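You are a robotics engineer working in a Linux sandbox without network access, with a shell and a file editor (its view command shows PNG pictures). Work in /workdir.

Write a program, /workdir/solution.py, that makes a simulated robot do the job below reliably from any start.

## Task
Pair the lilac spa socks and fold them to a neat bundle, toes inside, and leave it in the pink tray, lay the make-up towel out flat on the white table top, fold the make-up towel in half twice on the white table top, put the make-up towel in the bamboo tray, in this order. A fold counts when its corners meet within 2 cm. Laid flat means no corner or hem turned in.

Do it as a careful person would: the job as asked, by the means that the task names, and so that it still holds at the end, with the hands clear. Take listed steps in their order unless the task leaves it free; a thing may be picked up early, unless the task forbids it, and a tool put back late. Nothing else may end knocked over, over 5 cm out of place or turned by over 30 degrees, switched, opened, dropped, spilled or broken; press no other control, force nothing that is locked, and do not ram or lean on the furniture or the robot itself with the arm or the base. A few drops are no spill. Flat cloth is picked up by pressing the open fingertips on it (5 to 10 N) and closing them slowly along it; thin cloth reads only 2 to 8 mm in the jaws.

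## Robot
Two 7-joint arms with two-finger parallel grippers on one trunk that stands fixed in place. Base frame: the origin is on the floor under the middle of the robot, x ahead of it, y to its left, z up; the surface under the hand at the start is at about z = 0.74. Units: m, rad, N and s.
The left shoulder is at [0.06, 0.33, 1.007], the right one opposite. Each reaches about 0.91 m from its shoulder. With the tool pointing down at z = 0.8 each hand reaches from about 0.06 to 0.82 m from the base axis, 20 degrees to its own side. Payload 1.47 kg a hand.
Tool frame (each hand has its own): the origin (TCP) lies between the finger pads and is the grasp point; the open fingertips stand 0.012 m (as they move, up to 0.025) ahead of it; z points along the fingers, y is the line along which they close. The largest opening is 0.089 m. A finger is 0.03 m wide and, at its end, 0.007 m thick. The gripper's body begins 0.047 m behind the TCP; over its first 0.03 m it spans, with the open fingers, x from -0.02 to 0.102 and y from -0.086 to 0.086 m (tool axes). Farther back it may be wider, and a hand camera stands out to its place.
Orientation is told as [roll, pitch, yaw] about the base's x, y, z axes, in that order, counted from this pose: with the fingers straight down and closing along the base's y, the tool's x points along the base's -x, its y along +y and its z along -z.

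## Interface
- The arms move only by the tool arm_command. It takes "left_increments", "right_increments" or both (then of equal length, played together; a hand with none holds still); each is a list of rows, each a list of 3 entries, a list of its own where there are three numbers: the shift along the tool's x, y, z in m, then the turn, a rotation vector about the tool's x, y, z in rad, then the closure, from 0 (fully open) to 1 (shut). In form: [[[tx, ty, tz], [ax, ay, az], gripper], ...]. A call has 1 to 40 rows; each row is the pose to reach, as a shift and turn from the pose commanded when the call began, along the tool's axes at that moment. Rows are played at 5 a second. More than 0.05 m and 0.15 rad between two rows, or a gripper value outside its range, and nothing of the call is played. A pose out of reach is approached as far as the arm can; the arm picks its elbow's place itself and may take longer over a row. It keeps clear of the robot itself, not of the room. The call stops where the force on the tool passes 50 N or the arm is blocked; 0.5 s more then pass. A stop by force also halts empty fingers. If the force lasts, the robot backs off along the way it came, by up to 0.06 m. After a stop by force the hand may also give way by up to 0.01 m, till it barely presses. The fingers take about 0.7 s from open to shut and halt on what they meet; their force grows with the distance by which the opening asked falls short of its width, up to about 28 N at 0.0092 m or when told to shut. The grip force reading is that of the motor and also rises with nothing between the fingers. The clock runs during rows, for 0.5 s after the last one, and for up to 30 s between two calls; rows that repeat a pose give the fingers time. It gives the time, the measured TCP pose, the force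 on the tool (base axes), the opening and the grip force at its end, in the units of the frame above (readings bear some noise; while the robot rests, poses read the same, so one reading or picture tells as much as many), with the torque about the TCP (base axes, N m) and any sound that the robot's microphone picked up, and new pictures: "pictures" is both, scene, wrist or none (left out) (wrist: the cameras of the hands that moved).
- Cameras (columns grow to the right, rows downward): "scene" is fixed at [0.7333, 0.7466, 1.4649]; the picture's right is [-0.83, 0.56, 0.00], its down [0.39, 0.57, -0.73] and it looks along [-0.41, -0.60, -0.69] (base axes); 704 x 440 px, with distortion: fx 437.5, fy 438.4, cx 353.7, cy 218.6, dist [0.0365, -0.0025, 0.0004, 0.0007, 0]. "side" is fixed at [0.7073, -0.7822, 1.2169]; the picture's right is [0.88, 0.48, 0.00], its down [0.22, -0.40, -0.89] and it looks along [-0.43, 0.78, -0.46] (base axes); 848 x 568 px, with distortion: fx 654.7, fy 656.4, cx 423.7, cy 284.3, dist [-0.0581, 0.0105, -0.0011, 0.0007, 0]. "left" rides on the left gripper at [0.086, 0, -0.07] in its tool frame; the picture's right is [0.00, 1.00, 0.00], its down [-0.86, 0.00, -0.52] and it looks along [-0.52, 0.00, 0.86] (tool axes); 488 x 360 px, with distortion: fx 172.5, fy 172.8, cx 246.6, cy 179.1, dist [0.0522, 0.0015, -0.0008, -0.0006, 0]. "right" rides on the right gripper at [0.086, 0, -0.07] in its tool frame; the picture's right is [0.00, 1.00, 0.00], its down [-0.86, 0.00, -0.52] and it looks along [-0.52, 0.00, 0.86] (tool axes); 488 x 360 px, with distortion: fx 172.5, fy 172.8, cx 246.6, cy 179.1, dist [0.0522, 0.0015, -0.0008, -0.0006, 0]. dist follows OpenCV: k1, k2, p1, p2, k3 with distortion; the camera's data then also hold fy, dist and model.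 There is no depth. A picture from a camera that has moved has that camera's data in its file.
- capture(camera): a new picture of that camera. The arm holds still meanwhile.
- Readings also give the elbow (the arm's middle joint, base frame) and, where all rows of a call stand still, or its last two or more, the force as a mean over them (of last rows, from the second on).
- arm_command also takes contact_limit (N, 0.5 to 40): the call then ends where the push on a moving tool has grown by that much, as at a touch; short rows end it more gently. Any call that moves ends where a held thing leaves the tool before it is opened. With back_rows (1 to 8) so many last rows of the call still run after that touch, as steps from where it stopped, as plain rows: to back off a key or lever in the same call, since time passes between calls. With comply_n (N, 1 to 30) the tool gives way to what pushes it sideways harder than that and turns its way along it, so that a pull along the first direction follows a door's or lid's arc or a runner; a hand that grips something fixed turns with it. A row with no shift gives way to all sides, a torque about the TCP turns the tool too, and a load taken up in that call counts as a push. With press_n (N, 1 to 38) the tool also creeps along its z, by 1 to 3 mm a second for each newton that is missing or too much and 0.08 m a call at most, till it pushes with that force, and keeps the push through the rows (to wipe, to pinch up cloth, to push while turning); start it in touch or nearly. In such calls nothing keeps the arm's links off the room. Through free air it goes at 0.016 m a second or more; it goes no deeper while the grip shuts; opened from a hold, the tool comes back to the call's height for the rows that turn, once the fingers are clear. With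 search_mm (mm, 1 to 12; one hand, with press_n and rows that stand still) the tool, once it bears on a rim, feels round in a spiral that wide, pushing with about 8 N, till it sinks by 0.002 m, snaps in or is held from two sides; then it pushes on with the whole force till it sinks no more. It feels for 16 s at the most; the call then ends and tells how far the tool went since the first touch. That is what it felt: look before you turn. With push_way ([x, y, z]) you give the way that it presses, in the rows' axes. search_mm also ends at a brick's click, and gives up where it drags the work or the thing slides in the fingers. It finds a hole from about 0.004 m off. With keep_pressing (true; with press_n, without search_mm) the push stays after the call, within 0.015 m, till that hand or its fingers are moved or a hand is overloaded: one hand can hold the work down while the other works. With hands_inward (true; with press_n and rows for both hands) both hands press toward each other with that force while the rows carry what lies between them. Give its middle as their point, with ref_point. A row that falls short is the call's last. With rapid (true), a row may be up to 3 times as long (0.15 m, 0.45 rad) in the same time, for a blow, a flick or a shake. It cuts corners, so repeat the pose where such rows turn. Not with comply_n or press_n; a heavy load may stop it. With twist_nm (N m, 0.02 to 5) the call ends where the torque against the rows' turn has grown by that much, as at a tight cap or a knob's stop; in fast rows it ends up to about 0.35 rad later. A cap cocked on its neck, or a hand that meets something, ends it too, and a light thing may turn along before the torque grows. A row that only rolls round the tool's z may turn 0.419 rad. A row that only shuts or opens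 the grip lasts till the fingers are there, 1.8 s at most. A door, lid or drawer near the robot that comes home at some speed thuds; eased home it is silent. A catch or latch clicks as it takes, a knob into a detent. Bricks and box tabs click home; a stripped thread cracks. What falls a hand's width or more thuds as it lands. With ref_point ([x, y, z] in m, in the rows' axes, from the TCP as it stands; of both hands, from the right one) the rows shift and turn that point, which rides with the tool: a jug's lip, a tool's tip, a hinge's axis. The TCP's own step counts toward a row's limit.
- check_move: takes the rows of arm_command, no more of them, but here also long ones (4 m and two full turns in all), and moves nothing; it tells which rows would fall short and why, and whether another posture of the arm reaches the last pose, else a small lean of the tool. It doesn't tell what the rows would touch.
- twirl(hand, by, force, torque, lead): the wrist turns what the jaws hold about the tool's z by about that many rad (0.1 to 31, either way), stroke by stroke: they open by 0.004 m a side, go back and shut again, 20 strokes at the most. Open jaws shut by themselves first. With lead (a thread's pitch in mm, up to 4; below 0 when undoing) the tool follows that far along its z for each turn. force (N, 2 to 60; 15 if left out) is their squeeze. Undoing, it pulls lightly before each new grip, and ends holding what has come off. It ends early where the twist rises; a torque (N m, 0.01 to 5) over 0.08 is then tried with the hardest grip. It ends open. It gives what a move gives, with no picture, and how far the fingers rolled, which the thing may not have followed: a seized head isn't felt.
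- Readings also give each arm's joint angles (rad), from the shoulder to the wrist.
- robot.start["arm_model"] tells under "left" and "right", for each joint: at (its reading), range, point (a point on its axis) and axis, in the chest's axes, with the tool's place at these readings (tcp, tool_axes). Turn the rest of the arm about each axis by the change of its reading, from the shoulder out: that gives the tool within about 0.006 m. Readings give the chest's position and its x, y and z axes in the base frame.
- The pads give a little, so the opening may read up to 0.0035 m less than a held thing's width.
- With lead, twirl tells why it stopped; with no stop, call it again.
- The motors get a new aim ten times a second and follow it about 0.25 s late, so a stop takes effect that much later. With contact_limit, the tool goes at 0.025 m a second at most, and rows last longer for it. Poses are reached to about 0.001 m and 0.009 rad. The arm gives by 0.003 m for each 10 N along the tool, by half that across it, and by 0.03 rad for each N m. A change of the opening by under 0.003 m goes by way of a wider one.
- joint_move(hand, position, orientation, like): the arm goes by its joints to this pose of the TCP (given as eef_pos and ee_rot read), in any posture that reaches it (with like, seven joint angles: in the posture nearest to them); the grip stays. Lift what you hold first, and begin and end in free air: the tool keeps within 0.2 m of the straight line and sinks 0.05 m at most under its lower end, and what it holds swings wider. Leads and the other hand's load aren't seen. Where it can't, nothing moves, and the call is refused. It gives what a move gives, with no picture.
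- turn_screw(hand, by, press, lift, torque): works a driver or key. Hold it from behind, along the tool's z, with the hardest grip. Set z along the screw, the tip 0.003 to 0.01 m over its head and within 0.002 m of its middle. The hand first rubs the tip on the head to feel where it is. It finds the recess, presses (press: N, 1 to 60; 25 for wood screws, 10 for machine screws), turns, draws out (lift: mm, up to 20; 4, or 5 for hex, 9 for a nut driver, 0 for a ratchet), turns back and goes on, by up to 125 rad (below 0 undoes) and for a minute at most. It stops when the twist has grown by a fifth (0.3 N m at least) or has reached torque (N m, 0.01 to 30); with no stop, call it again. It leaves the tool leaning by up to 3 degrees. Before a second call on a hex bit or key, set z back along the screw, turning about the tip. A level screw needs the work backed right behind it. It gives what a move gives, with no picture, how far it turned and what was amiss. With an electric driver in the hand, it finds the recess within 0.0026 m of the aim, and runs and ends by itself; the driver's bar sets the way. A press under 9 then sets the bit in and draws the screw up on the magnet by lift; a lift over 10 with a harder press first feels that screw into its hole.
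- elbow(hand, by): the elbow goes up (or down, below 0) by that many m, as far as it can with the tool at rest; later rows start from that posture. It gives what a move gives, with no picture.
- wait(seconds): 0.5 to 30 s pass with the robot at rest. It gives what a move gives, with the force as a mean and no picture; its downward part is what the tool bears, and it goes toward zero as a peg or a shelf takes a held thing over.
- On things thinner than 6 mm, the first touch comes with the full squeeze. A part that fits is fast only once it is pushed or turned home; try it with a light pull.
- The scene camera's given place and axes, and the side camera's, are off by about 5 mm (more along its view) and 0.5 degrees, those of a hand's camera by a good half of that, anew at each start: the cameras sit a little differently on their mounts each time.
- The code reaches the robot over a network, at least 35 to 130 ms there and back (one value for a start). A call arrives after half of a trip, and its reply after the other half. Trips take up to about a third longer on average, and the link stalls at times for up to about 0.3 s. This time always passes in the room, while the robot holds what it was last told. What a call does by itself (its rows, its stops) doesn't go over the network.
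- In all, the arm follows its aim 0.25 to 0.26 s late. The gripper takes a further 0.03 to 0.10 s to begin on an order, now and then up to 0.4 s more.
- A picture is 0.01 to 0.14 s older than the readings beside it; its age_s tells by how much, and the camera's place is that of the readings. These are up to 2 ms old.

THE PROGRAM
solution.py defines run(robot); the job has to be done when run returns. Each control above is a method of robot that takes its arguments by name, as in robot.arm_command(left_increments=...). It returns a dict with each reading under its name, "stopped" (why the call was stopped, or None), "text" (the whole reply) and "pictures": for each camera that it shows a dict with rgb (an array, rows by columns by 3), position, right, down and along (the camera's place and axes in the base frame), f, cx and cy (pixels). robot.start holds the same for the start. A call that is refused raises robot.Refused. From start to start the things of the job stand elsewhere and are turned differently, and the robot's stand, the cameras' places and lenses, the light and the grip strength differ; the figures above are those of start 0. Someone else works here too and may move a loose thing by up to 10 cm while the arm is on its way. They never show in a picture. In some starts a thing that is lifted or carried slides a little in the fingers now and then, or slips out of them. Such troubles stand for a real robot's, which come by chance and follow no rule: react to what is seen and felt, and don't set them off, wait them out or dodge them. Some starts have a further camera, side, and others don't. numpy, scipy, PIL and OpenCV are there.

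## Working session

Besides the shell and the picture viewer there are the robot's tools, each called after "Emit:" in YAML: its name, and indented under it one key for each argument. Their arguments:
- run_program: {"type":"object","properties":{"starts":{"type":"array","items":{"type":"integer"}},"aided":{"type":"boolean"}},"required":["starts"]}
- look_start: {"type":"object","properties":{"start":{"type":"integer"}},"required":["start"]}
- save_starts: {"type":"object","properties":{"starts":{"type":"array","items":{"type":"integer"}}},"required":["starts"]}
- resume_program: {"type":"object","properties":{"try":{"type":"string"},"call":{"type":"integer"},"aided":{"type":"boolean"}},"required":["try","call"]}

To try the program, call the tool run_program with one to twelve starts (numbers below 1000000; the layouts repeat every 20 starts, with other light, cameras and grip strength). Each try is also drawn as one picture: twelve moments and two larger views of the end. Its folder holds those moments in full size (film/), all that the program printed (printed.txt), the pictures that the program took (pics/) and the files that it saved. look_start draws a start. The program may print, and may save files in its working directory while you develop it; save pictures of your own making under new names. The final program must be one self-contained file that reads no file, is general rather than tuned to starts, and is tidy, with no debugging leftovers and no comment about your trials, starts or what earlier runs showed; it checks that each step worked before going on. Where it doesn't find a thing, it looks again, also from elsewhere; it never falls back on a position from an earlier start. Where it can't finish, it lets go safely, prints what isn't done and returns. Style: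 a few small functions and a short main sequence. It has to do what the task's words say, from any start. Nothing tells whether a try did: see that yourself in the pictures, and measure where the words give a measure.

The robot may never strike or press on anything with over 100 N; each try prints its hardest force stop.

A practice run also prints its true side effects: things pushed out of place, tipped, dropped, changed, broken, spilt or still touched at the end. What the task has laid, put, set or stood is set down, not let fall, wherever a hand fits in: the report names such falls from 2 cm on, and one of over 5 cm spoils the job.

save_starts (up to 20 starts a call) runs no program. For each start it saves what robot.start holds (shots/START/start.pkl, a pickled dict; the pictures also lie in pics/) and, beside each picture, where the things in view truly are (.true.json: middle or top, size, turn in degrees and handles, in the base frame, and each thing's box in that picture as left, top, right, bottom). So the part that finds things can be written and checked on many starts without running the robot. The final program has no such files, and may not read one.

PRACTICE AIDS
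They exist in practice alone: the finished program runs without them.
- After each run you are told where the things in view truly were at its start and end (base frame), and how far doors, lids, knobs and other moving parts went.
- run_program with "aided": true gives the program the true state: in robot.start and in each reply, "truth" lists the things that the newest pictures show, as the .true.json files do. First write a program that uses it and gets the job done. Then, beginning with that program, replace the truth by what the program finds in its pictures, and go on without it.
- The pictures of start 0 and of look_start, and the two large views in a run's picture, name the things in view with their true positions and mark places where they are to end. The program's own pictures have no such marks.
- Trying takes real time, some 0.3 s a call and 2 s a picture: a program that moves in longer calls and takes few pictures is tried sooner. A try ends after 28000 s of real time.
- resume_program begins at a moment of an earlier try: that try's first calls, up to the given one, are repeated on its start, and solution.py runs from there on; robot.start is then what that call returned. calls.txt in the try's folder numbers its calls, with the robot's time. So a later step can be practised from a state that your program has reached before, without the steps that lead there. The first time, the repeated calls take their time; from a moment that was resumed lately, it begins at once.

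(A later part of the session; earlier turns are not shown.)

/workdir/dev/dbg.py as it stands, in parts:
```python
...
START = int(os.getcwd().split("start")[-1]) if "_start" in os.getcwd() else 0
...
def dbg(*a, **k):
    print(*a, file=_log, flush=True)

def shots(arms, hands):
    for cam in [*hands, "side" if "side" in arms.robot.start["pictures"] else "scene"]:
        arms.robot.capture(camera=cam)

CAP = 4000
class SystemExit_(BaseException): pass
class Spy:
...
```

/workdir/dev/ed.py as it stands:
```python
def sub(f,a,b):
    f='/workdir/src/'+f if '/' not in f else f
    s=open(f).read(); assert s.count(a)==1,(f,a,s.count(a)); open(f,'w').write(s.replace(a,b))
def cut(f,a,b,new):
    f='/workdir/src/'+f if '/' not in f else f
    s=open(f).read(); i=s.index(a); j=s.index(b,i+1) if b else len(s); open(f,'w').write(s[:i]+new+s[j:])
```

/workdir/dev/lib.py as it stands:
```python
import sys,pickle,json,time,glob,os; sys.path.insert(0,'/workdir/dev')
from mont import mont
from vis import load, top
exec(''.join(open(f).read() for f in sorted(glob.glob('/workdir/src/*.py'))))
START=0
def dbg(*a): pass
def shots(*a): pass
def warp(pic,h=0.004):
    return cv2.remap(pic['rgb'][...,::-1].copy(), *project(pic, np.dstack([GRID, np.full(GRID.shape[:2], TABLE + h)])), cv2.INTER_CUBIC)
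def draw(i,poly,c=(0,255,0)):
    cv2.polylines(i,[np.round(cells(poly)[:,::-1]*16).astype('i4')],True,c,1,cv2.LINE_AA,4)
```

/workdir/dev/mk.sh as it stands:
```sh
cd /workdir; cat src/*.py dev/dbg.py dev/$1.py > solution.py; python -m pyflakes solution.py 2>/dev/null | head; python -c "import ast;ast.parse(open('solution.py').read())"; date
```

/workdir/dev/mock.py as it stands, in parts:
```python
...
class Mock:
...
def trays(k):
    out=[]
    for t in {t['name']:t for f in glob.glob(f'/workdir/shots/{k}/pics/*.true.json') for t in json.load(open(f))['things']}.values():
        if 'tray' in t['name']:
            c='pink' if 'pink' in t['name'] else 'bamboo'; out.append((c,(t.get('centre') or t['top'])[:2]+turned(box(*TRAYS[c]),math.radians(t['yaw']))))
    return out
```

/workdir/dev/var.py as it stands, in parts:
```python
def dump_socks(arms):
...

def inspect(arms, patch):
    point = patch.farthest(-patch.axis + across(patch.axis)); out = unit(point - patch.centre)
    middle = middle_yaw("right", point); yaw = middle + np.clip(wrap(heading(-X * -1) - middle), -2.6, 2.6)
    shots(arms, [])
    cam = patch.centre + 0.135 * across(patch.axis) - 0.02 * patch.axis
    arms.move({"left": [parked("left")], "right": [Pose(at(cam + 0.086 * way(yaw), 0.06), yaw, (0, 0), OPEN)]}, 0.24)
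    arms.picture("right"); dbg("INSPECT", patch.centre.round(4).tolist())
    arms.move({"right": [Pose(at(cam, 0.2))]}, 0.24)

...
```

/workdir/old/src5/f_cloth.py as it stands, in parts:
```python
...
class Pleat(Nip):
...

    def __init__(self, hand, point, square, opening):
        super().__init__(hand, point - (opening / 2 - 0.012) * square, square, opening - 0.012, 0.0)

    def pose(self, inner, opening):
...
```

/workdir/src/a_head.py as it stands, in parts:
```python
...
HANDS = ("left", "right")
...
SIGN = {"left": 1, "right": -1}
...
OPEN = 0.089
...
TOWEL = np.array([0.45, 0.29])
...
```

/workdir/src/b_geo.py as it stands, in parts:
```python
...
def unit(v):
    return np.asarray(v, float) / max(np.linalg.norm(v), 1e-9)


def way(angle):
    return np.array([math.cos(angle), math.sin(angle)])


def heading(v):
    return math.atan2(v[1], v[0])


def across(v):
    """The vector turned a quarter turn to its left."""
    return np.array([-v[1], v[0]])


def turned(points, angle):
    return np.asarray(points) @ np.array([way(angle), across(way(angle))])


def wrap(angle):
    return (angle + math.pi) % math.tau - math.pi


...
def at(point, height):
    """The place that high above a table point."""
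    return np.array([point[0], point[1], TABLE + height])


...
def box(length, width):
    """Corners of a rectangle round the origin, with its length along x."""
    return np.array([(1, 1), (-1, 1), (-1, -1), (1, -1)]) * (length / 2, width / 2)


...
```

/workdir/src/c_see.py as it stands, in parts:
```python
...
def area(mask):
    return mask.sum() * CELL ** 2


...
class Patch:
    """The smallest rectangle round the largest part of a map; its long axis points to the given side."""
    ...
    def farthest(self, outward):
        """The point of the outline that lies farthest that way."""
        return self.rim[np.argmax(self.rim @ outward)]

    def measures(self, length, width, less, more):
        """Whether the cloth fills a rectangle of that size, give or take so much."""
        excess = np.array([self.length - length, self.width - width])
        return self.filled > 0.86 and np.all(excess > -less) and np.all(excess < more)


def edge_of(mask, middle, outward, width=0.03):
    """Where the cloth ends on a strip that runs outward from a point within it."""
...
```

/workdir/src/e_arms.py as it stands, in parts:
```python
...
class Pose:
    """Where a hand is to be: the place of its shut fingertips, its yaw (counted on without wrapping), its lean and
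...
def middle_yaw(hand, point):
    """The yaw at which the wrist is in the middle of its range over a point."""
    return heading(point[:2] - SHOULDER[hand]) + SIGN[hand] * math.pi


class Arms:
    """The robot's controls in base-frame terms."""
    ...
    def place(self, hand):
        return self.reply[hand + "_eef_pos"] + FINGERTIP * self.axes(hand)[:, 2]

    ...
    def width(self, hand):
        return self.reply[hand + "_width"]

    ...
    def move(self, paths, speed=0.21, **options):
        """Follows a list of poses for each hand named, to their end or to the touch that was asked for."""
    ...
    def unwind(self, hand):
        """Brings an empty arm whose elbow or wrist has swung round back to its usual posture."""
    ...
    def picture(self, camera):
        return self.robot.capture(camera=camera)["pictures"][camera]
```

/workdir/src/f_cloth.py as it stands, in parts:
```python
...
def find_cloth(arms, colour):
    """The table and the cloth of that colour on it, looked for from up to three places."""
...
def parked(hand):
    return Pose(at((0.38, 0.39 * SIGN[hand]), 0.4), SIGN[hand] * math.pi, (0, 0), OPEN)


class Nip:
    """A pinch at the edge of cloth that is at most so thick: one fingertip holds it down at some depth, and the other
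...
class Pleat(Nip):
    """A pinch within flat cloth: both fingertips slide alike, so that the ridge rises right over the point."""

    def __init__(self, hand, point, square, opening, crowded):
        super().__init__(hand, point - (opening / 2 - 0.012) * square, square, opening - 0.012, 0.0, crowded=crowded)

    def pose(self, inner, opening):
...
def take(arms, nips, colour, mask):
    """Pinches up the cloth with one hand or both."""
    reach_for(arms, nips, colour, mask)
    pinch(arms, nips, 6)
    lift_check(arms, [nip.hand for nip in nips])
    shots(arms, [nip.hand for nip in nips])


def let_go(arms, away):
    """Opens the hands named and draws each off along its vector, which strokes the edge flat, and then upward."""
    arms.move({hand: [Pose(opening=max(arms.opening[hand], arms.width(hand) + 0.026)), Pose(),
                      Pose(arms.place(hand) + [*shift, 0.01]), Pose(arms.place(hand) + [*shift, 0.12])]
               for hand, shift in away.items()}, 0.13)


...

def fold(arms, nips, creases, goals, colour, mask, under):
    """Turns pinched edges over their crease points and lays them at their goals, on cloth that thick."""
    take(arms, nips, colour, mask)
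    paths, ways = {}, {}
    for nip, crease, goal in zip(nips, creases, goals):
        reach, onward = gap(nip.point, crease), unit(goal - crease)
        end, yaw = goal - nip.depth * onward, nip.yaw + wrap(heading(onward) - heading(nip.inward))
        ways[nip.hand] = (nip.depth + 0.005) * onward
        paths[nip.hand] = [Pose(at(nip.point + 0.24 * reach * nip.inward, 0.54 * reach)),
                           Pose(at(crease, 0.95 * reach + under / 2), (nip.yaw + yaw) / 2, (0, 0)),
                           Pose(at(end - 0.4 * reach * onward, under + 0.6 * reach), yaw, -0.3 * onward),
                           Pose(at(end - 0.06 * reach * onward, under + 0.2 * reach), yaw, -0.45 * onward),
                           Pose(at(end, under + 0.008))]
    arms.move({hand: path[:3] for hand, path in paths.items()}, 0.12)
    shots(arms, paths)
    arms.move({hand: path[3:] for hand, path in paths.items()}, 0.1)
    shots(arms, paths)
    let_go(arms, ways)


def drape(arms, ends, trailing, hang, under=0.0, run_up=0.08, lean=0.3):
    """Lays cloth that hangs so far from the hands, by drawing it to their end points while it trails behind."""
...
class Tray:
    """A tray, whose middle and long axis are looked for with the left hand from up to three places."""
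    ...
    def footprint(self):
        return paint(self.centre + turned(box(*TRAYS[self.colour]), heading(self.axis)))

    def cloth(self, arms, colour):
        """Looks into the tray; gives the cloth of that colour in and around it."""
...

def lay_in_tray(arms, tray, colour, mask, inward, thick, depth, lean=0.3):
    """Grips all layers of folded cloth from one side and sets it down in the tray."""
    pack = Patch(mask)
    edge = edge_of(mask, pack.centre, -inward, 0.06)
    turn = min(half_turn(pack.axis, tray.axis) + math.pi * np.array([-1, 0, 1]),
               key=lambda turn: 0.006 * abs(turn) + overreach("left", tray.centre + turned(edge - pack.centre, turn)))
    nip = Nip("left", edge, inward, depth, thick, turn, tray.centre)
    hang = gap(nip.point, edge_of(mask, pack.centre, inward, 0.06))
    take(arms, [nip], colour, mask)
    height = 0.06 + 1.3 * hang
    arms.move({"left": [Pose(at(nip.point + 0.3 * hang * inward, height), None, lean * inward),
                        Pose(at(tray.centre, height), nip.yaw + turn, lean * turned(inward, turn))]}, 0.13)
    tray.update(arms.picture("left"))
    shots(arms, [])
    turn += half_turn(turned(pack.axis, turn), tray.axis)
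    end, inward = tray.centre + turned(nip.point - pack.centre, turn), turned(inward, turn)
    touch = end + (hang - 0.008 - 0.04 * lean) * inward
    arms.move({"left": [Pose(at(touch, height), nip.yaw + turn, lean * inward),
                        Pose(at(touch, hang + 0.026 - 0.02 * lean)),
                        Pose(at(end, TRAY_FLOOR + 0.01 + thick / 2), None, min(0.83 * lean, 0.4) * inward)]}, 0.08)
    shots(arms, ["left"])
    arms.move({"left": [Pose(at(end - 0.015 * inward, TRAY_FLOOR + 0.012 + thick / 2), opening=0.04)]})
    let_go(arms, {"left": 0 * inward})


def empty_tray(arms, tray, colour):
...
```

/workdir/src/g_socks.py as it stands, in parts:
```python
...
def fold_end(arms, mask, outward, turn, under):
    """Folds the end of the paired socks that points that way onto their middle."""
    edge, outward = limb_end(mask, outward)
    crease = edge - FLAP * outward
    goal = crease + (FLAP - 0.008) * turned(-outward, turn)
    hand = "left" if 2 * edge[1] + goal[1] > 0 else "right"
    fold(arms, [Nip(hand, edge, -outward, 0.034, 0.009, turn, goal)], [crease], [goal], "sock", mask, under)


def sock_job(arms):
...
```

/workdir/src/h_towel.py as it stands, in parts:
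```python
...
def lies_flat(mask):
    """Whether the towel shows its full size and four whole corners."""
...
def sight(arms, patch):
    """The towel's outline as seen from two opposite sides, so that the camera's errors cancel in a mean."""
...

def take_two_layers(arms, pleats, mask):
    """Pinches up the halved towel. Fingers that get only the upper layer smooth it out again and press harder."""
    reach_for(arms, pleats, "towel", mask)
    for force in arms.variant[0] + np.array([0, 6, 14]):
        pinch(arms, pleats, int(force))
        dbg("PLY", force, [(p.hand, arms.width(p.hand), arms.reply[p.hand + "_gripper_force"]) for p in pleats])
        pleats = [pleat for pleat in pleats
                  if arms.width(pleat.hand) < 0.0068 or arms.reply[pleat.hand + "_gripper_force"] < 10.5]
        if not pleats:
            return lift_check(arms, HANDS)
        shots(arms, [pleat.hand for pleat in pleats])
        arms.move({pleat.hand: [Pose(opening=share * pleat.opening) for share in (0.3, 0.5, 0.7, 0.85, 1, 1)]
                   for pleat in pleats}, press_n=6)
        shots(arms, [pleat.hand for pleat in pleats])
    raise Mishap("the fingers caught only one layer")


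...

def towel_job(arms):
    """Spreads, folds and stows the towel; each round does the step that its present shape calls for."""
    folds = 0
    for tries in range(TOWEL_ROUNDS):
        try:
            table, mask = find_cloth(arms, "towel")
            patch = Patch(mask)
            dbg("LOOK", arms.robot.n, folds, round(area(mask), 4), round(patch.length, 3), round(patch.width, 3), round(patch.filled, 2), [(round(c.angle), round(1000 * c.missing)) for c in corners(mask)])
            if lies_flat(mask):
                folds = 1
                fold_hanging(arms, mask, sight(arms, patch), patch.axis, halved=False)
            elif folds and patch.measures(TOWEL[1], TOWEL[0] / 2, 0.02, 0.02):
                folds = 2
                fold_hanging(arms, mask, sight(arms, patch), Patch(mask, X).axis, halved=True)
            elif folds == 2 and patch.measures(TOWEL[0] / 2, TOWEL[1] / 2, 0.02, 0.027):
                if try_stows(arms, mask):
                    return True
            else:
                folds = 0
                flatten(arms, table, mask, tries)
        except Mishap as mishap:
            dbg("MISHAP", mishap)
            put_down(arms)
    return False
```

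View /workdir/dev/a.png

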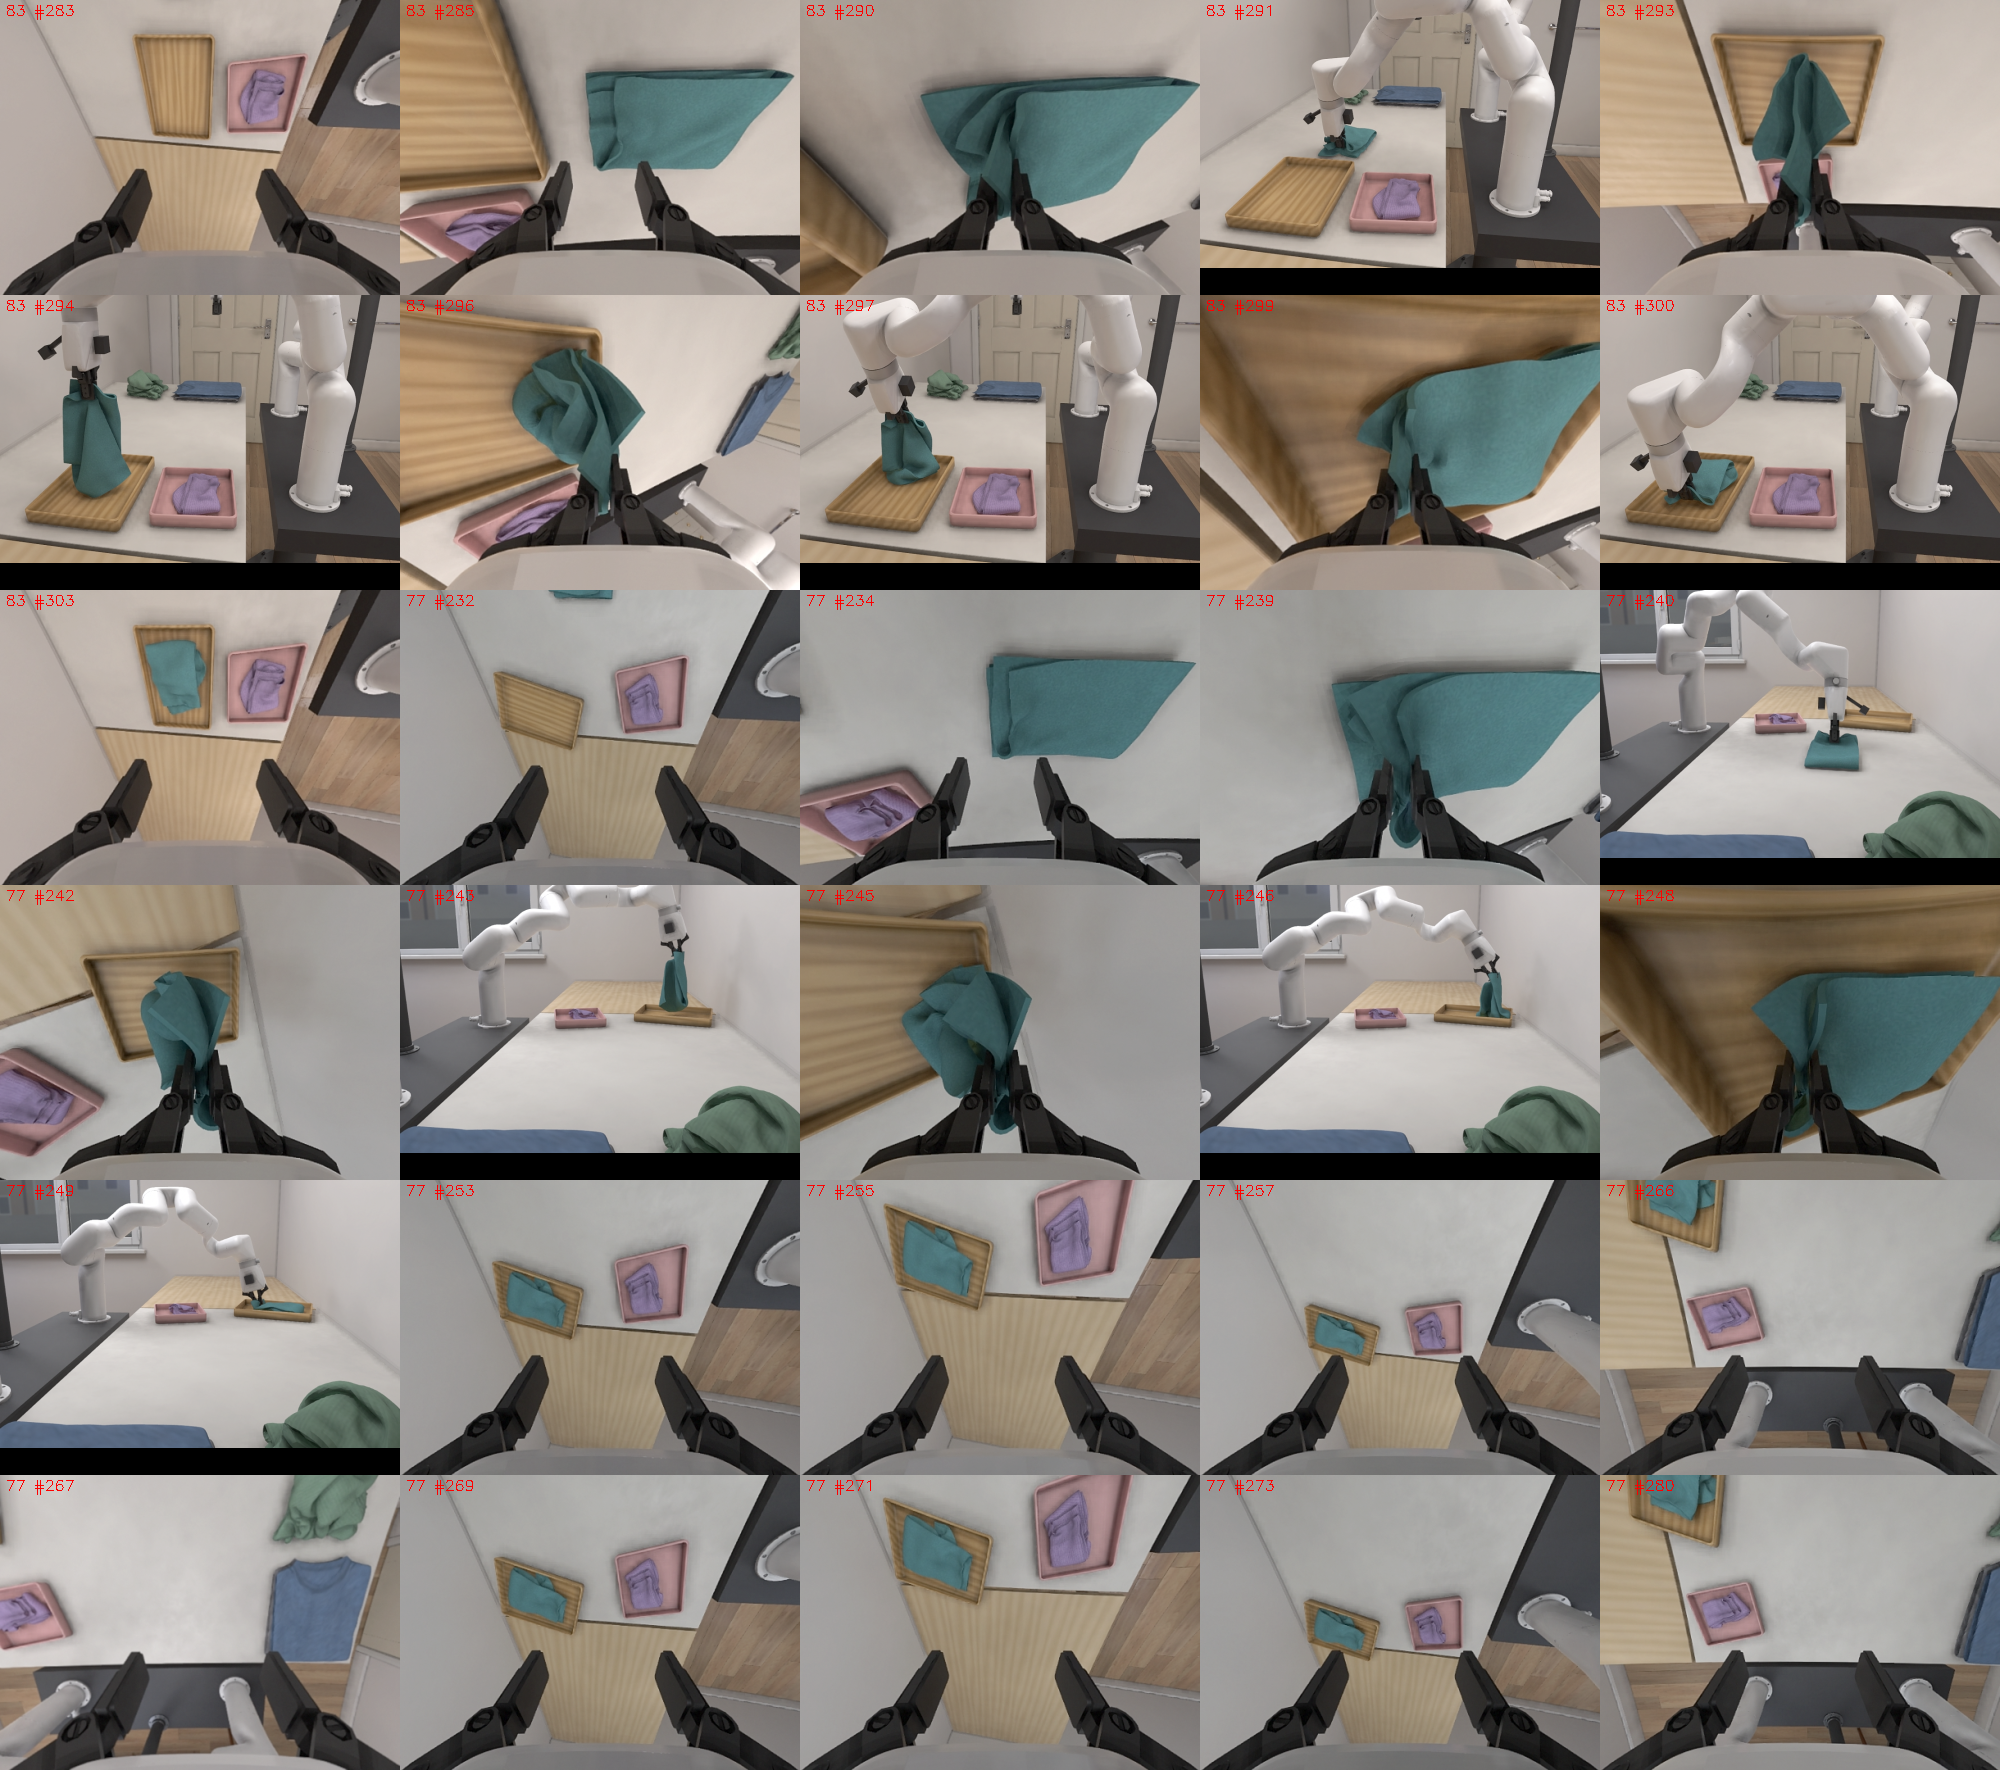

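```bash
cd /workdir; cp -r src old/src7; cat dev/ed.py; cat dev/mock.py | head -120; cat dev/t_mock.py; grep -h 'INSPECT\|LOOK [0-9]* 1 0.06' runs/017*/log.txt | head -0; for d in runs/017_start*; do python - "$d" <<'E'
import sys,re
last=None
for l in open(sys.argv[1]+'/log.txt'):
    t=re.search(r"\('make', (\[.*?\])",l)
    if t: last=t[1]
    if re.match(r'LOOK \d+ 1 0\.06',l): print(last,end=' ')
E
done
```

```text
def sub(f,a,b):
    f='/workdir/src/'+f if '/' not in f else f
    s=open(f).read(); assert s.count(a)==1,(f,a,s.count(a)); open(f,'w').write(s.replace(a,b))
def cut(f,a,b,new):
    f='/workdir/src/'+f if '/' not in f else f
    s=open(f).read(); i=s.index(a); j=s.index(b,i+1) if b else len(s); open(f,'w').write(s[:i]+new+s[j:])
exec(open('/workdir/dev/lib.py').read())
import kin
def dbg(*a): print('   ',*a)
COL={'sock':(150,125,185),'towel':(50,120,120),'pink':(205,140,150),'bamboo':(200,150,80)}
class Mock:
    class Refused(Exception): pass
    def __init__(s,k=0,ik=False):
        s.start=pickle.load(open(f'/workdir/shots/{k}/start.pkl','rb')); s.n=0; s.t=0; s.ik=ik; s.w=0.008; s.t0=time.time()
        s.r={k:v for k,v in s.start.items() if k!='pictures'}; s.polys=[]
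        s.q={h:np.array(s.r[h+'_joint angles']) for h in HANDS}
    def R(s,h): return Rotation.from_euler('xyz',s.r[h+'_ee_rot']).as_matrix()@DOWN
    def arm_command(s,**kw):
        s.r=dict(s.r); s.n+=1
        for h in HANDS:
            rows=kw.get(h+'_increments')
            if not rows: continue
            assert len(rows)<=40
            R,p=s.R(h),np.array(s.r[h+'_eef_pos']); a,b=np.zeros(3),Rotation.identity()
            for t,w,g in rows:
                w=Rotation.from_rotvec(w)
                assert gap(t,a)<0.05 and (w*b.inv()).magnitude()<0.15,(gap(t,a),(w*b.inv()).magnitude())
                a,b=np.array(t),w
                if s.ik:
                    q,e=kin.ik(h,p+R@a,R@b.as_matrix(),np.clip(s.q[h],*(np.array(kin.M[h]['range']).T+[[1e-4],[-1e-4]]))); s.q[h]=q
                    if e>0.003 or q[5]<0.1: print('   IK',s.n,h,(p+R@a).round(2),round(e,3),q.round(1))
            s.r[h+'_eef_pos']=p+R@a; s.r[h+'_ee_rot']=Rotation.from_matrix(R@b.as_matrix()@DOWN).as_euler('xyz')
            if 'press_n' in kw: s.r[h+'_eef_pos'][2]=min(s.r[h+'_eef_pos'][2],0.765)
            s.r[h+'_width']=max(OPEN*(1-g),s.w); s.r[h+'_gripper_force']=20; s.r[h+'_force']=np.array([0,0,kw.get('press_n',0)]); n=len(rows)
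        s.t+=n/5+0.6; s.r.update(stopped=None,text='')
        return s.r
    def joint_move(s,hand,position,orientation,like):
        s.r=dict(s.r); s.r[hand+'_eef_pos']=np.array(position); s.r[hand+'_ee_rot']=np.array(orientation); s.r[hand+'_joint angles']=np.array(like); s.q[hand]=np.array(like); return s.r
    def capture(s,camera):
        p=dict(s.start['pictures'][camera]); R=s.R(camera)
        p.update(position=s.r[camera+'_eef_pos']+R@[0.086,0,-0.07],right=R@[0,1,0],down=R@unit([-0.86,0,-0.52]),along=R@unit([-0.52,0,0.86]),dist=np.zeros(5))
        v,u=np.mgrid[:360,:488]; d=p['along']+((u-p['cx'])/p['f'])[...,None]*p['right']+((v-p['cy'])/p['fy'])[...,None]*p['down']
        P=p['position']+d*((TABLE+0.004-p['position'][2])/np.minimum(d[...,2],-1e-3))[...,None]
        rgb=np.full((360,488,3),(200,190,180),'u1')
        for c,poly in s.polys: rgb[sample(paint(poly),P.reshape(-1,3)).reshape(360,488)>0.5]=COL[c]
        p['rgb']=rgb; return {'pictures':{camera:p}}
def trays(k):
    out=[]
    for t in {t['name']:t for f in glob.glob(f'/workdir/shots/{k}/pics/*.true.json') for t in json.load(open(f))['things']}.values():
        if 'tray' in t['name']:
            c='pink' if 'pink' in t['name'] else 'bamboo'; out.append((c,(t.get('centre') or t['top'])[:2]+turned(box(*TRAYS[c]),math.radians(t['yaw']))))
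    return out
exec(open('/workdir/dev/mock.py').read())
class SystemExit_(Exception): pass
exec(open('/workdir/dev/var.py').read())
def setup(polys,k=0):
    m=Mock(k,len(sys.argv)>1); m.polys=trays(k)+polys; A=Arms(m); A.variant=(10,0.065,''); return (m,A)+find_cloth(A,polys[0][0])
if len(sys.argv)<2:
    tw=np.array([0.5,-0.08])+turned(box(0.45,0.29),1.5)
    m,A,T,mask=setup([('towel',tw)]); p=Patch(mask)
    print(lies_flat(mask))
    fold_hanging(A,mask,sight(A,p),p.axis,False); print(m.t)
    for w in (0.008,0.004):
        m,A,T,mask=setup([('towel',np.array([0.5,-0.08])+turned(box(0.225,0.29),1.5))]); m.w=w; p=Patch(mask); s=sight(A,p)
        try: fold_hanging(A,mask,s,Patch(mask,X).axis,True); print(m.t)
        except Mishap as e: print(e); put_down(A)
for k,v in ((2,"B55/8 D50/9 B55/8"),(19,"B45/6"),(17,"D50/9"),(0,"B40/8"),(4,"D50/9"),(14,"B55/8")):
    print('--',k,v)
    m,A,T,mask=setup([('towel',np.array([0.54,-0.08])+turned(box(0.225,0.15),1.5))],k); A.variant=(1,0,v)
    try_stows(A,mask)
    print(m.t)
[0.505, -0.1, 0.746] [0.5, -0.107, 0.746] [0.515, -0.097, 0.746] [0.517, -0.065, 0.746] [0.514, -0.125, 0.746] [0.516, -0.109, 0.746] [0.509, -0.054, 0.746] [0.506, -0.063, 0.746] [0.511, -0.154, 0.746] [0.526, -0.157, 0.746] [0.513, -0.163, 0.747] [0.518, -0.076, 0.746] [0.5, -0.077, 0.746] [0.503, -0.079, 0.746] [0.5, -0.074, 0.746] [0.504, -0.057, 0.746] [0.501, -0.06, 0.746] [0.497, -0.061, 0.746] [0.506, -0.054, 0.746] [0.508, -0.069, 0.746] [0.512, -0.068, 0.746] [0.511, -0.045, 0.747] [0.503, -0.06, 0.746] [0.507, -0.008, 0.746] [0.509, -0.054, 0.746] [0.511, -0.059, 0.746] [0.503, -0.062, 0.746] [0.496, -0.115, 0.746] 
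```

```bash
cd /workdir; python - <<'E'
exec(open('dev/ed.py').read())
sub('f_cloth.py','''def fold(arms, nips, creases, goals, colour, mask, under):
    """Turns pinched edges over their crease points and lays them at their goals, on cloth that thick."""
    take(arms, nips, colour, mask)
    paths, ways = {}, {}
''','''def fold(arms, nips, creases, goals, colour, mask, under):
    """Turns pinched edges over their crease points and holds them at their goals, on cloth that thick."""
    take(arms, nips, colour, mask)
    paths = {}
''')
sub('f_cloth.py','''        ways[nip.hand] = (nip.depth + 0.005) * onward
''','')
sub('f_cloth.py','''    shots(arms, paths)
    let_go(arms, ways)
''','''    shots(arms, paths)
''')
sub('g_socks.py','''    fold(arms, [Nip(hand, edge, -outward, 0.034, 0.009, turn, goal)], [crease], [goal], "sock", mask, under)
''','''    fold(arms, [Nip(hand, edge, -outward, 0.034, 0.009, turn, goal)], [crease], [goal], "sock", mask, under)
    let_go(arms, {hand: 0.039 * unit(goal - crease)})
''')
cut('h_towel.py','def take_two_layers','def towel_job','''def corner_of(sights, outward):
    return np.mean([patch.farthest(outward) for patch in sights], 0)


def fold_hanging(arms, mask, sights):
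    """The first fold: lifts the towel by the middles of its long hems, so that its halves hang together, and lays
    it down with the crease to the left."""
    onward, pleats, points = sights[0].axis, [], {}
    for hand in HANDS:
        out = -SIGN[hand] * across(onward)
        middle = (corner_of(sights, out + onward) + corner_of(sights, out - onward)) / 2
        point = edge_of(mask, middle - 0.04 * out, out) - 0.013 * out - 0.003 * onward
        pleats.append(Pleat(hand, point, onward, 0.05))
        points[hand] = point - 0.002 * out
    take(arms, pleats, "towel", mask)
    hang, shift = sights[0].length / 2 - 0.02, np.clip(0.085 - sights[0].centre[1], 0.095, 0.2) * onward
    arms.move({hand: [Pose(at(point, hang + 0.06), None, (0, 0))] for hand, point in points.items()}, 0.13)
    drape(arms, {hand: point + shift for hand, point in points.items()}, -onward, hang, run_up=0.1, lean=0.5)
    let_go(arms, {hand: 0.035 * onward for hand in HANDS})


def fold_over(arms, mask, sights):
    """The second fold: turns the far edge over onto the near one. The hinder fingertips then push flat what stood
    between the fingers, skimming the pack so as not to drag it."""
    onward, nips, goals = -sights[0].axis, [], []
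    depth, height = arms.variant[0], arms.variant[1]
    for hand, inset in zip(HANDS, (0.03, 0.02)):
        side = -SIGN[hand] * across(onward)
        start, goal = (corner_of(sights, side + out) + 0.002 * out - inset * side for out in (-onward, onward))
        nips.append(Nip(hand, start, onward, depth, 0.007, crowded=-side))
        goals.append(goal)
    creases = [(nip.point - depth * onward + goal) / 2 for nip, goal in zip(nips, goals)]
    fold(arms, nips, creases, goals, "towel", mask, under=0.009)
    arms.move({hand: [Pose(opening=arms.width(hand) + 0.008), Pose(),
                      Pose(at(goal + (0.012 - depth) * onward, height), None, (0, 0), 0.04)]
               for hand, goal in zip(HANDS, goals)}, 0.06)
    shots(arms, HANDS)
    arms.move({hand: [Pose(at(goal + 0.028 * onward, height))] for hand, goal in zip(HANDS, goals)}, 0.06)
    shots(arms, HANDS)
    arms.move({hand: [Pose(at(goal + 0.035 * onward, 0.12))] for hand, goal in zip(HANDS, goals)}, 0.13)


''')
sub('h_towel.py','fold_hanging(arms, mask, sight(arms, patch), patch.axis, halved=False)','fold_hanging(arms, mask, sight(arms, patch))')
sub('h_towel.py','''fold_hanging(arms, mask, sight(arms, patch), Patch(mask, X).axis, halved=True)''','''next_variant(arms)
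                fold_over(arms, mask, sight(arms, Patch(mask, X)))''')
sub('h_towel.py','''            elif folds == 2 and patch.measures(TOWEL[0] / 2, TOWEL[1] / 2, 0.02, 0.027):
                if try_stows(arms, mask):
                    return True
''','''            elif folds == 2 and patch.measures(TOWEL[0] / 2, TOWEL[1] / 2, 0.03, 0.045):
                if try_stows(arms, mask):
                    return True
                folds = 0
''')
sub('f_cloth.py','''    def __init__(self, hand, point, square, opening, crowded):
        super().__init__(hand, point - (opening / 2 - 0.012) * square, square, opening - 0.012, 0.0, crowded=crowded)
''','''    def __init__(self, hand, point, square, opening):
        super().__init__(hand, point - (opening / 2 - 0.012) * square, square, opening - 0.012, 0.0)
''')
sub('f_cloth.py','''def lay_in_tray(arms, tray, colour, mask, inward, thick, depth, lean=0.3):
    """Grips all layers of folded cloth from one side and sets it down in the tray."""
    pack = Patch(mask)
    edge = edge_of(mask, pack.centre, -inward, 0.06)
''','''def lay_in_tray(arms, tray, colour, mask, inward, thick, depth, lean=0.3, aside=0.0):
    """Grips all layers of folded cloth from one side and sets it down in the tray; gives the way in which the cloth
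    then lies from its gripped edge."""
    pack = Patch(mask)
    edge = edge_of(mask, pack.centre - aside * across(inward), -inward, 0.06)
''')
sub('f_cloth.py','''    let_go(arms, {"left": 0 * inward})
''','''    let_go(arms, {"left": 0 * inward})
    return inward
''')
E
python - <<'E'
s=open('/workdir/dev/var.py').read()
head=s[:s.index('def inspect')]
open('/workdir/dev/var.py','w').write(head+'''def inspect(arms, patch, inward, low=True):
    diag = unit(inward + across(inward)); point = patch.farthest(-diag)
    middle = middle_yaw("left", point); yaw = middle + np.clip(wrap(heading(diag) - middle), -2.6, 2.6)
    shots(arms, [])
    arms.move({"left": [Pose(at(point + 0.05 * way(yaw), 0.14), yaw, (0, 0), OPEN), Pose()], "right": [parked("right"), Pose()]})
    arms.picture("left")
    arms.move({"left": [Pose(at(point - 0.02 * way(yaw), 0.08), yaw, 0.25 * way(yaw)), Pose()]})
    arms.picture("left")
    if low:
        yaw = middle + np.clip(wrap(heading(across(inward)) - middle), -2.6, 2.6)
        arms.move({"left": [Pose(at(point + 0.02 * inward - 0.02 * across(inward), 0.045), yaw, 0.4 * way(yaw)), Pose()]})
        arms.picture("left")
    dbg("INSPECT", [patch.centre.round(4).tolist(), point.round(4).tolist(), inward.round(3).tolist(), low])
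    arms.move({"left": [Pose(at(point, 0.18), None, (0, 0))]}, 0.24)
    arms.unwind("left")

class Fake:
    def __init__(s, patch): s.centre, s.axis = np.array([0.5, np.clip(patch.centre[1], -0.05, 0.0)]), Y
    def update(s, pic): pass

FOLDS = [(0.034, 0.015), (0.026, 0.015), (0.042, 0.015), (0.034, 0.012)]
STOWS = [(0.055, 0.3, 0.0), (0.055, 0.3, 0.025), (0.07, 0.3, 0.0), (0.055, 0.65, 0.0), (0.045, 0.3, 0.012)]

def next_variant(arms):
    arms.variant = FOLDS[arms.k % 4]; arms.k += 1
    dbg("FOLD", arms.variant)

def try_stows(arms, mask):
    import time
    for k in range(3):
        patch = Patch(mask); inward = -across(patch.axis)
        inspect(arms, patch, inward)
        if not patch.measures(TOWEL[0] / 2, TOWEL[1] / 2, 0.025, 0.04):
            dbg("SIDE ruined", k); return False
        late = time.time() - arms.robot.t0 > 2350
        if k == 2 and not late: return False
        grip = STOWS[arms.j % 5]; arms.j += 1
        dbg("SIDE", "B%d/%d/%d" % (1000 * grip[0], 10 * grip[1], 1000 * grip[2]), k)
        if late:
            tray = Tray(arms, "bamboo")
            inward = lay_in_tray(arms, tray, "towel", mask, inward, 0.012, *grip)
            mask = tray.cloth(arms, "towel"); p = Patch(mask)
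            dbg("TRAY bamboo end", tray.centre.round(3), round(area(mask & ~tray.footprint()), 4), round(p.length, 3), round(p.width, 3), round(p.filled, 2))
            inspect(arms, p, inward, False)
            return True
        lay_in_tray(arms, Fake(patch), "towel", mask, inward, 0.012, *grip)
        _, mask = find_cloth(arms, "towel"); p = Patch(mask)
        dbg("LOOK", arms.robot.n, "V", round(area(mask), 4), round(p.length, 3), round(p.width, 3), round(p.filled, 2))

ORDER = [161, 168, 170, 171, 173, 175, 176, 178, 164, 165, 167, 179]

def run(robot):
    try:
        arms = Arms(Spy(robot))
        arms.k = arms.j = ORDER.index(START)
        dump_socks(arms)
        dbg("VARIANT")
        print(towel_job(arms))
    except SystemExit_:
        print("capped")
    except Exception:
        dbg(traceback.format_exc()); raise
''')
E
cat > dev/t_mock.py <<'E'
exec(open('/workdir/dev/mock.py').read())
class SystemExit_(Exception): pass
exec(open('/workdir/dev/var.py').read())
def setup(polys,k=0):
    m=Mock(k,len(sys.argv)>1); m.polys=trays(k)+polys; A=Arms(m); A.k=A.j=0; return (m,A)+find_cloth(A,polys[0][0])
tw=np.array([0.5,-0.14])+turned(box(0.45,0.29),1.5)
m,A,T,mask=setup([('towel',tw)]); p=Patch(mask)
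print(lies_flat(mask))
fold_hanging(A,mask,sight(A,p)); print(m.t, A.place('left'), A.place('right'))
for c,a in (((0.5,-0.03),1.5),((0.52,-0.06),1.65),((0.49,0.0),1.6)):
    print('--',c)
    m,A,T,mask=setup([('towel',np.array(c)+turned(box(0.228,0.295),a))]); next_variant(A)
    fold_over(A,mask,sight(A,Patch(mask,X))); print(m.t, A.place('left'), A.place('right'), A.yaw, m.q)
for k in (0,2,19,17,14,1,8):
    print('--',k)
    m,A,T,mask=setup([('towel',np.array([0.43,-0.03])+turned(box(0.225,0.15),1.55))],k); A.j=k
    if k:
        m.t0=0; real=lay_in_tray
        def lay_in_tray(arms,tray,*a,real=real):
            r=real(arms,tray,*a); m.polys=trays(k)+[('towel',tray.centre+turned(box(0.225,0.15),heading(tray.axis)))]; return r
    try_stows(A,mask)
    if k: lay_in_tray=real
    print(m.t)
E
sed -i 's/CAP = 4000/CAP = 3400/' dev/dbg.py; cat dev/lib.py; time python dev/t_mock.py ik 2>&1 | grep -v 'THICK\|UNMOVED\|BARE' | cut -c1-260 | head -120
```

```text
import sys,pickle,json,time,glob,os; sys.path.insert(0,'/workdir/dev')
from mont import mont
from vis import load, top
exec(''.join(open(f).read() for f in sorted(glob.glob('/workdir/src/*.py'))))
START=0
def dbg(*a): pass
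def shots(*a): pass
def warp(pic,h=0.004):
    return cv2.remap(pic['rgb'][...,::-1].copy(), *project(pic, np.dstack([GRID, np.full(GRID.shape[:2], TABLE + h)])), cv2.INTER_CUBIC)
def draw(i,poly,c=(0,255,0)):
    cv2.polylines(i,[np.round(cells(poly)[:,::-1]*16).astype('i4')],True,c,1,cv2.LINE_AA,4)
    FLAT? [0.289 0.289 0.445 0.446]
True
    SIGHT [[0.4533, 0.2921, 0.9942], [0.4535, 0.2922, 0.9938]]
39.599999999999994 [0.64754614 0.08216916 0.87      ] [0.38352038 0.10080987 0.87      ]
-- (0.5, -0.03)
    FOLD (0.034, 0.015)
    SIGHT [[0.3008, 0.232, 0.9918], [0.3, 0.2317, 0.9968]]
   IK 13 right [ 0.37 -0.11  0.78] 0.0 [-1.  -0.2  1.7  2.8 -0.7  0.1  3. ]
   IK 14 right [ 0.37 -0.11  0.78] 0.0 [-1.  -0.2  1.7  2.8 -0.7  0.1  3. ]
   IK 14 right [ 0.37 -0.11  0.78] 0.0 [-1.  -0.2  1.7  2.8 -0.7  0.1  3. ]
36.4 [0.32292309 0.06689891 0.86      ] [ 0.30913207 -0.11086796  0.86      ] {'left': np.float64(4.6401373412514655), 'right': np.float64(-4.782930582002419)} {'left': array([ 1.20078842, -0.22896037, -0.41068245,  2.51620515, -0.12212049,
        0.83958756,  2.37984801]), 'right': array([-1.63192576,  0.48927678,  2.36181218,  2.62961399, -0.428456  ,
        0.91992005,  2.70329788])}
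-- (0.52, -0.06)
    FOLD (0.034, 0.015)
    SIGHT [[0.2986, 0.2308, 0.9992], [0.2993, 0.2311, 0.996]]
36.0 [0.33067705 0.00863193 0.86      ] [ 0.34472873 -0.16855575  0.86      ] {'left': np.float64(4.794729823512584), 'right': np.float64(-4.6288598366960185)} {'left': array([ 1.31133907, -0.05740131, -0.43776939,  2.35220275, -0.03269379,
        0.84164901,  2.5489655 ]), 'right': array([ 0.37758666, -0.37478818,  0.13887782,  2.66084236,  0.06731091,
        0.85331017,  1.94985453])}
-- (0.49, 0.0)
    FOLD (0.034, 0.015)
    SIGHT [[0.2983, 0.2312, 0.9951], [0.298, 0.2311, 0.9955]]
   IK 13 left [0.37 0.08 0.79] 0.0 [-0.9 -0.3  1.6  2.7 -0.6  0.1  3. ]
   IK 13 left [0.36 0.08 0.78] 0.0 [-1.  -0.3  1.8  2.7 -0.6  0.1  3. ]
   IK 14 left [0.36 0.08 0.78] 0.0 [-1.  -0.3  1.8  2.7 -0.6  0.1  3. ]
   IK 14 left [0.36 0.08 0.78] 0.0 [-1.  -0.3  1.8  2.7 -0.6  0.1  3. ]
36.0 [0.30459102 0.07885272 0.86      ] [ 0.30935527 -0.09801883  0.86      ] {'left': np.float64(4.738829339276192), 'right': np.float64(-4.685678373645095)} {'left': array([-1.6208583 ,  0.3736342 ,  2.42786   ,  2.57801232, -0.316067  ,
        0.87681824,  2.64552973]), 'right': array([-1.67799114,  0.41776527,  2.43393483,  2.6079495 , -0.34666779,
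        0.88899368,  2.56782875])}
-- 0
    INSPECT [[0.4295, -0.0308], [0.3527, -0.1379], [1.0, -0.014], True]
    SIDE B55/3/0 0
    LOOK 18 V 0.0347 0.229 0.155 0.98
    INSPECT [[0.4295, -0.0308], [0.3527, -0.1379], [1.0, -0.014], True]
    SIDE B55/3/25 1
    LOOK 33 V 0.0347 0.229 0.155 0.98
    INSPECT [[0.4295, -0.0308], [0.3527, -0.1379], [1.0, -0.014], True]
80.4
-- 2
    INSPECT [[0.4295, -0.0308], [0.3527, -0.1379], [1.0, -0.014], True]
    SIDE B70/3/0 0
    TRAY bamboo 1.0 [0.82  0.564] 110
    TRAY bamboo 0.92 [0.836 0.556] 110
    TRAY bamboo 0.56 [0.836 0.58 ] 110
    TRAY bamboo end [0.836 0.58 ] 0.0 0.219 0.146 1.0
    INSPECT [[0.8348, 0.556], [0.8034, 0.4304], [0.943, 0.334], False]
55.0
-- 19
    INSPECT [[0.4295, -0.0308], [0.3527, -0.1379], [1.0, -0.014], True]
    SIDE B45/3/12 0
    TRAY bamboo 1.04 [0.8   0.484] 38
    TRAY bamboo 0.96 [0.808 0.492] 38
    TRAY bamboo end [0.808 0.492] 0.0 0.217 0.144 1.0
    INSPECT [[0.8068, 0.492], [0.6801, 0.4837], [0.609, -0.793], False]
57.99999999999999
-- 17
    INSPECT [[0.4295, -0.0308], [0.3527, -0.1379], [1.0, -0.014], True]
    SIDE B70/3/0 0
    TRAY bamboo 1.05 [0.768 0.476] 160
    TRAY bamboo 0.91 [0.804 0.476] 160
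    TRAY bamboo 0.57 [0.784 0.484] 160
    TRAY bamboo end [0.784 0.484] 0.0 0.219 0.146 1.0
    INSPECT [[0.8029, 0.4757], [0.8819, 0.3747], [0.334, 0.943], False]
51.599999999999994
-- 14
    INSPECT [[0.4295, -0.0308], [0.3527, -0.1379], [1.0, -0.014], True]
    SIDE B45/3/12 0
    TRAY bamboo 0.99 [0.696 0.636] 94
    TRAY bamboo 0.92 [0.704 0.656] 94
    TRAY bamboo end [0.704 0.656] 0.0 0.218 0.146 1.0
    INSPECT [[0.703, 0.6559], [0.6412, 0.5425], [0.997, 0.078], False]
58.599999999999994
-- 1
    INSPECT [[0.4295, -0.0308], [0.3527, -0.1379], [1.0, -0.014], True]
    SIDE B55/3/25 0
    TRAY bamboo 1.02 [0.76  0.416] 92
    TRAY bamboo 0.9 [0.768 0.404] 92
    TRAY bamboo 0.53 [0.768 0.42 ] 94
    TRAY bamboo end [0.768 0.42 ] 0.0 0.218 0.146 1.0
    INSPECT [[0.767, 0.404], [0.6996, 0.2952], [1.0, 0.026], False]
56.19999999999999
-- 8
    INSPECT [[0.4295, -0.0308], [0.3527, -0.1379], [1.0, -0.014], True]
    SIDE B55/6/0 0
    TRAY bamboo 1.01 [0.736 0.472] 90
    TRAY bamboo 0.88 [0.736 0.46 ] 88
    TRAY bamboo 0.53 [0.748 0.476] 90
    TRAY bamboo end [0.748 0.476] 0.0 0.218 0.146 1.0
    INSPECT [[0.735, 0.46], [0.6607, 0.3547], [1.0, -0.026], False]
55.8
real	2m58.698s
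user	2m57.561s
sys	0m1.530s
```

```bash
cd /workdir; python - <<'E'
exec(open('dev/ed.py').read())
sub('f_cloth.py','def fold(arms, nips, creases, goals, colour, mask, under):','def fold(arms, nips, creases, goals, colour, mask, under, lean=0.45):')
sub('f_cloth.py','yaw, -0.3 * onward),','yaw, -0.67 * lean * onward),')
sub('f_cloth.py','yaw, -0.45 * onward),','yaw, -lean * onward),')
sub('h_towel.py','under=0.009)','under=0.009, lean=0.27)')
sub('h_towel.py','''    hang, shift = sights[0].length / 2 - 0.02, np.clip(0.085 - sights[0].centre[1], 0.095, 0.2) * onward
''','''    hang, shift = sights[0].length / 2 - 0.02, np.clip((0.535, 0.085) - sights[0].centre, (-0.04, 0.095), (0.04, 0.2))
''')
s=open('dev/t_mock.py').read()
s=s.replace("((0.5,-0.03),1.5),((0.52,-0.06),1.65),((0.49,0.0),1.6)","((0.53,-0.03),1.5),((0.545,-0.06),1.65),((0.52,0.0),1.6)").replace("for k in (0,2,19,17,14,1,8)","for k in (0,3)").replace("[0.43,-0.03]","[0.46,-0.03]")
open('dev/t_mock.py','w').write(s)
E
time python dev/t_mock.py ik 2>&1 | grep -v 'THICK\|UNMOVED\|BARE' | cut -c1-200 | head -60; sh dev/mk.sh var
```

```text
    FLAT? [0.289 0.289 0.445 0.446]
True
    SIGHT [[0.4533, 0.2921, 0.9942], [0.4535, 0.2922, 0.9938]]
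39.599999999999994 [0.66743169 0.08267732 0.87      ] [0.40340594 0.10131803 0.87      ]
-- (0.53, -0.03)
    FOLD (0.034, 0.015)
    SIGHT [[0.3003, 0.2308, 0.9985], [0.3004, 0.2309, 0.9982]]
36.2 [0.35104786 0.06568837 0.86      ] [ 0.33915874 -0.11083021  0.86      ] {'left': np.float64(4.645889900852014), 'right': np.float64(-4.778611541511712)} {'left': array([ 0.53897168, -0.14189009,
        0.83486059,  2.21267903]), 'right': array([ 0.45213622, -0.27551448,  0.2122325 ,  2.57288553,  0.07706354,
        0.83975486,  2.24204649])}
-- (0.545, -0.06)
    FOLD (0.034, 0.015)
    SIGHT [[0.2994, 0.2311, 0.9963], [0.2994, 0.2311, 0.995]]
35.800000000000004 [0.35650318 0.00882    0.86      ] [ 0.37086375 -0.16855988  0.86      ] {'left': np.float64(4.792461770711677), 'right': np.float64(-4.628302992539085)} {'left': array([ 7.14596558
       -2.49049545e-04,  8.49023612e-01,  2.47632839e+00]), 'right': array([ 0.53010153, -0.28652981, -0.05066692,  2.58845895, -0.01921679,
        0.83934197,  1.98100232])}
-- (0.52, 0.0)
    FOLD (0.034, 0.015)
    SIGHT [[0.2983, 0.231, 0.9946], [0.2988, 0.2314, 0.9924]]
35.4 [0.33508257 0.07830698 0.86      ] [ 0.33933908 -0.09890208  0.86      ] {'left': np.float64(4.740514358753383), 'right': np.float64(-4.683008305426139)} {'left': array([ 0.50211378, -0.21309008,
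        0.83571349,  2.28759814]), 'right': array([ 0.51542605, -0.24628806,  0.17449769,  2.548317  ,  0.05706292,
        0.83671966,  2.18787431])}
-- 0
    INSPECT [[0.46, -0.0292], [0.3827, -0.1393], [1.0, -0.026], True]
    SIDE B55/3/0 0
    LOOK 18 V 0.0349 0.228 0.156 0.98
    INSPECT [[0.46, -0.0292], [0.3827, -0.1393], [1.0, -0.026], True]
    SIDE B55/3/25 1
    LOOK 33 V 0.0349 0.228 0.156 0.98
    INSPECT [[0.46, -0.0292], [0.3827, -0.1393], [1.0, -0.026], True]
79.8
-- 3
    INSPECT [[0.46, -0.0292], [0.3827, -0.1393], [1.0, -0.026], True]
    SIDE B55/6/0 0
    TRAY bamboo 1.09 [0.608 0.364] 90
   IK 14 left [0.58 0.34 0.95] 0.0 [ 0.7 -0.1 -0.7  2.5 -0.3  0.1 -1.4]
   IK 14 left [0.59 0.36 0.95] 0.0 [ 0.8 -0.1 -0.9  2.5 -0.1  0.1 -1.6]
   IK 15 left [0.64 0.36 0.9 ] 0.0 [ 0.5  0.2 -0.5  2.3  0.9  0.1 -2.3]
   IK 15 left [0.64 0.36 0.89] 0.0 [ 0.5  0.3 -0.4  2.2  1.   0.1 -2.4]
   IK 15 left [0.64 0.36 0.87] 0.0 [ 0.4  0.3 -0.4  2.2  1.1  0.1 -2.5]
   IK 15 left [0.63 0.36 0.86] 0.0 [ 0.4  0.3 -0.4  2.2  1.   0.1 -2.5]
    TRAY bamboo end [0.608 0.364] 0.0 0.216 0.144 1.02
    INSPECT [[0.608, 0.364], [0.5367, 0.2581], [1.0, -0.0], False]
54.19999999999999
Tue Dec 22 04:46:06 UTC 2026
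real	1m32.829s
user	1m32.364s
sys	0m0.841s
```

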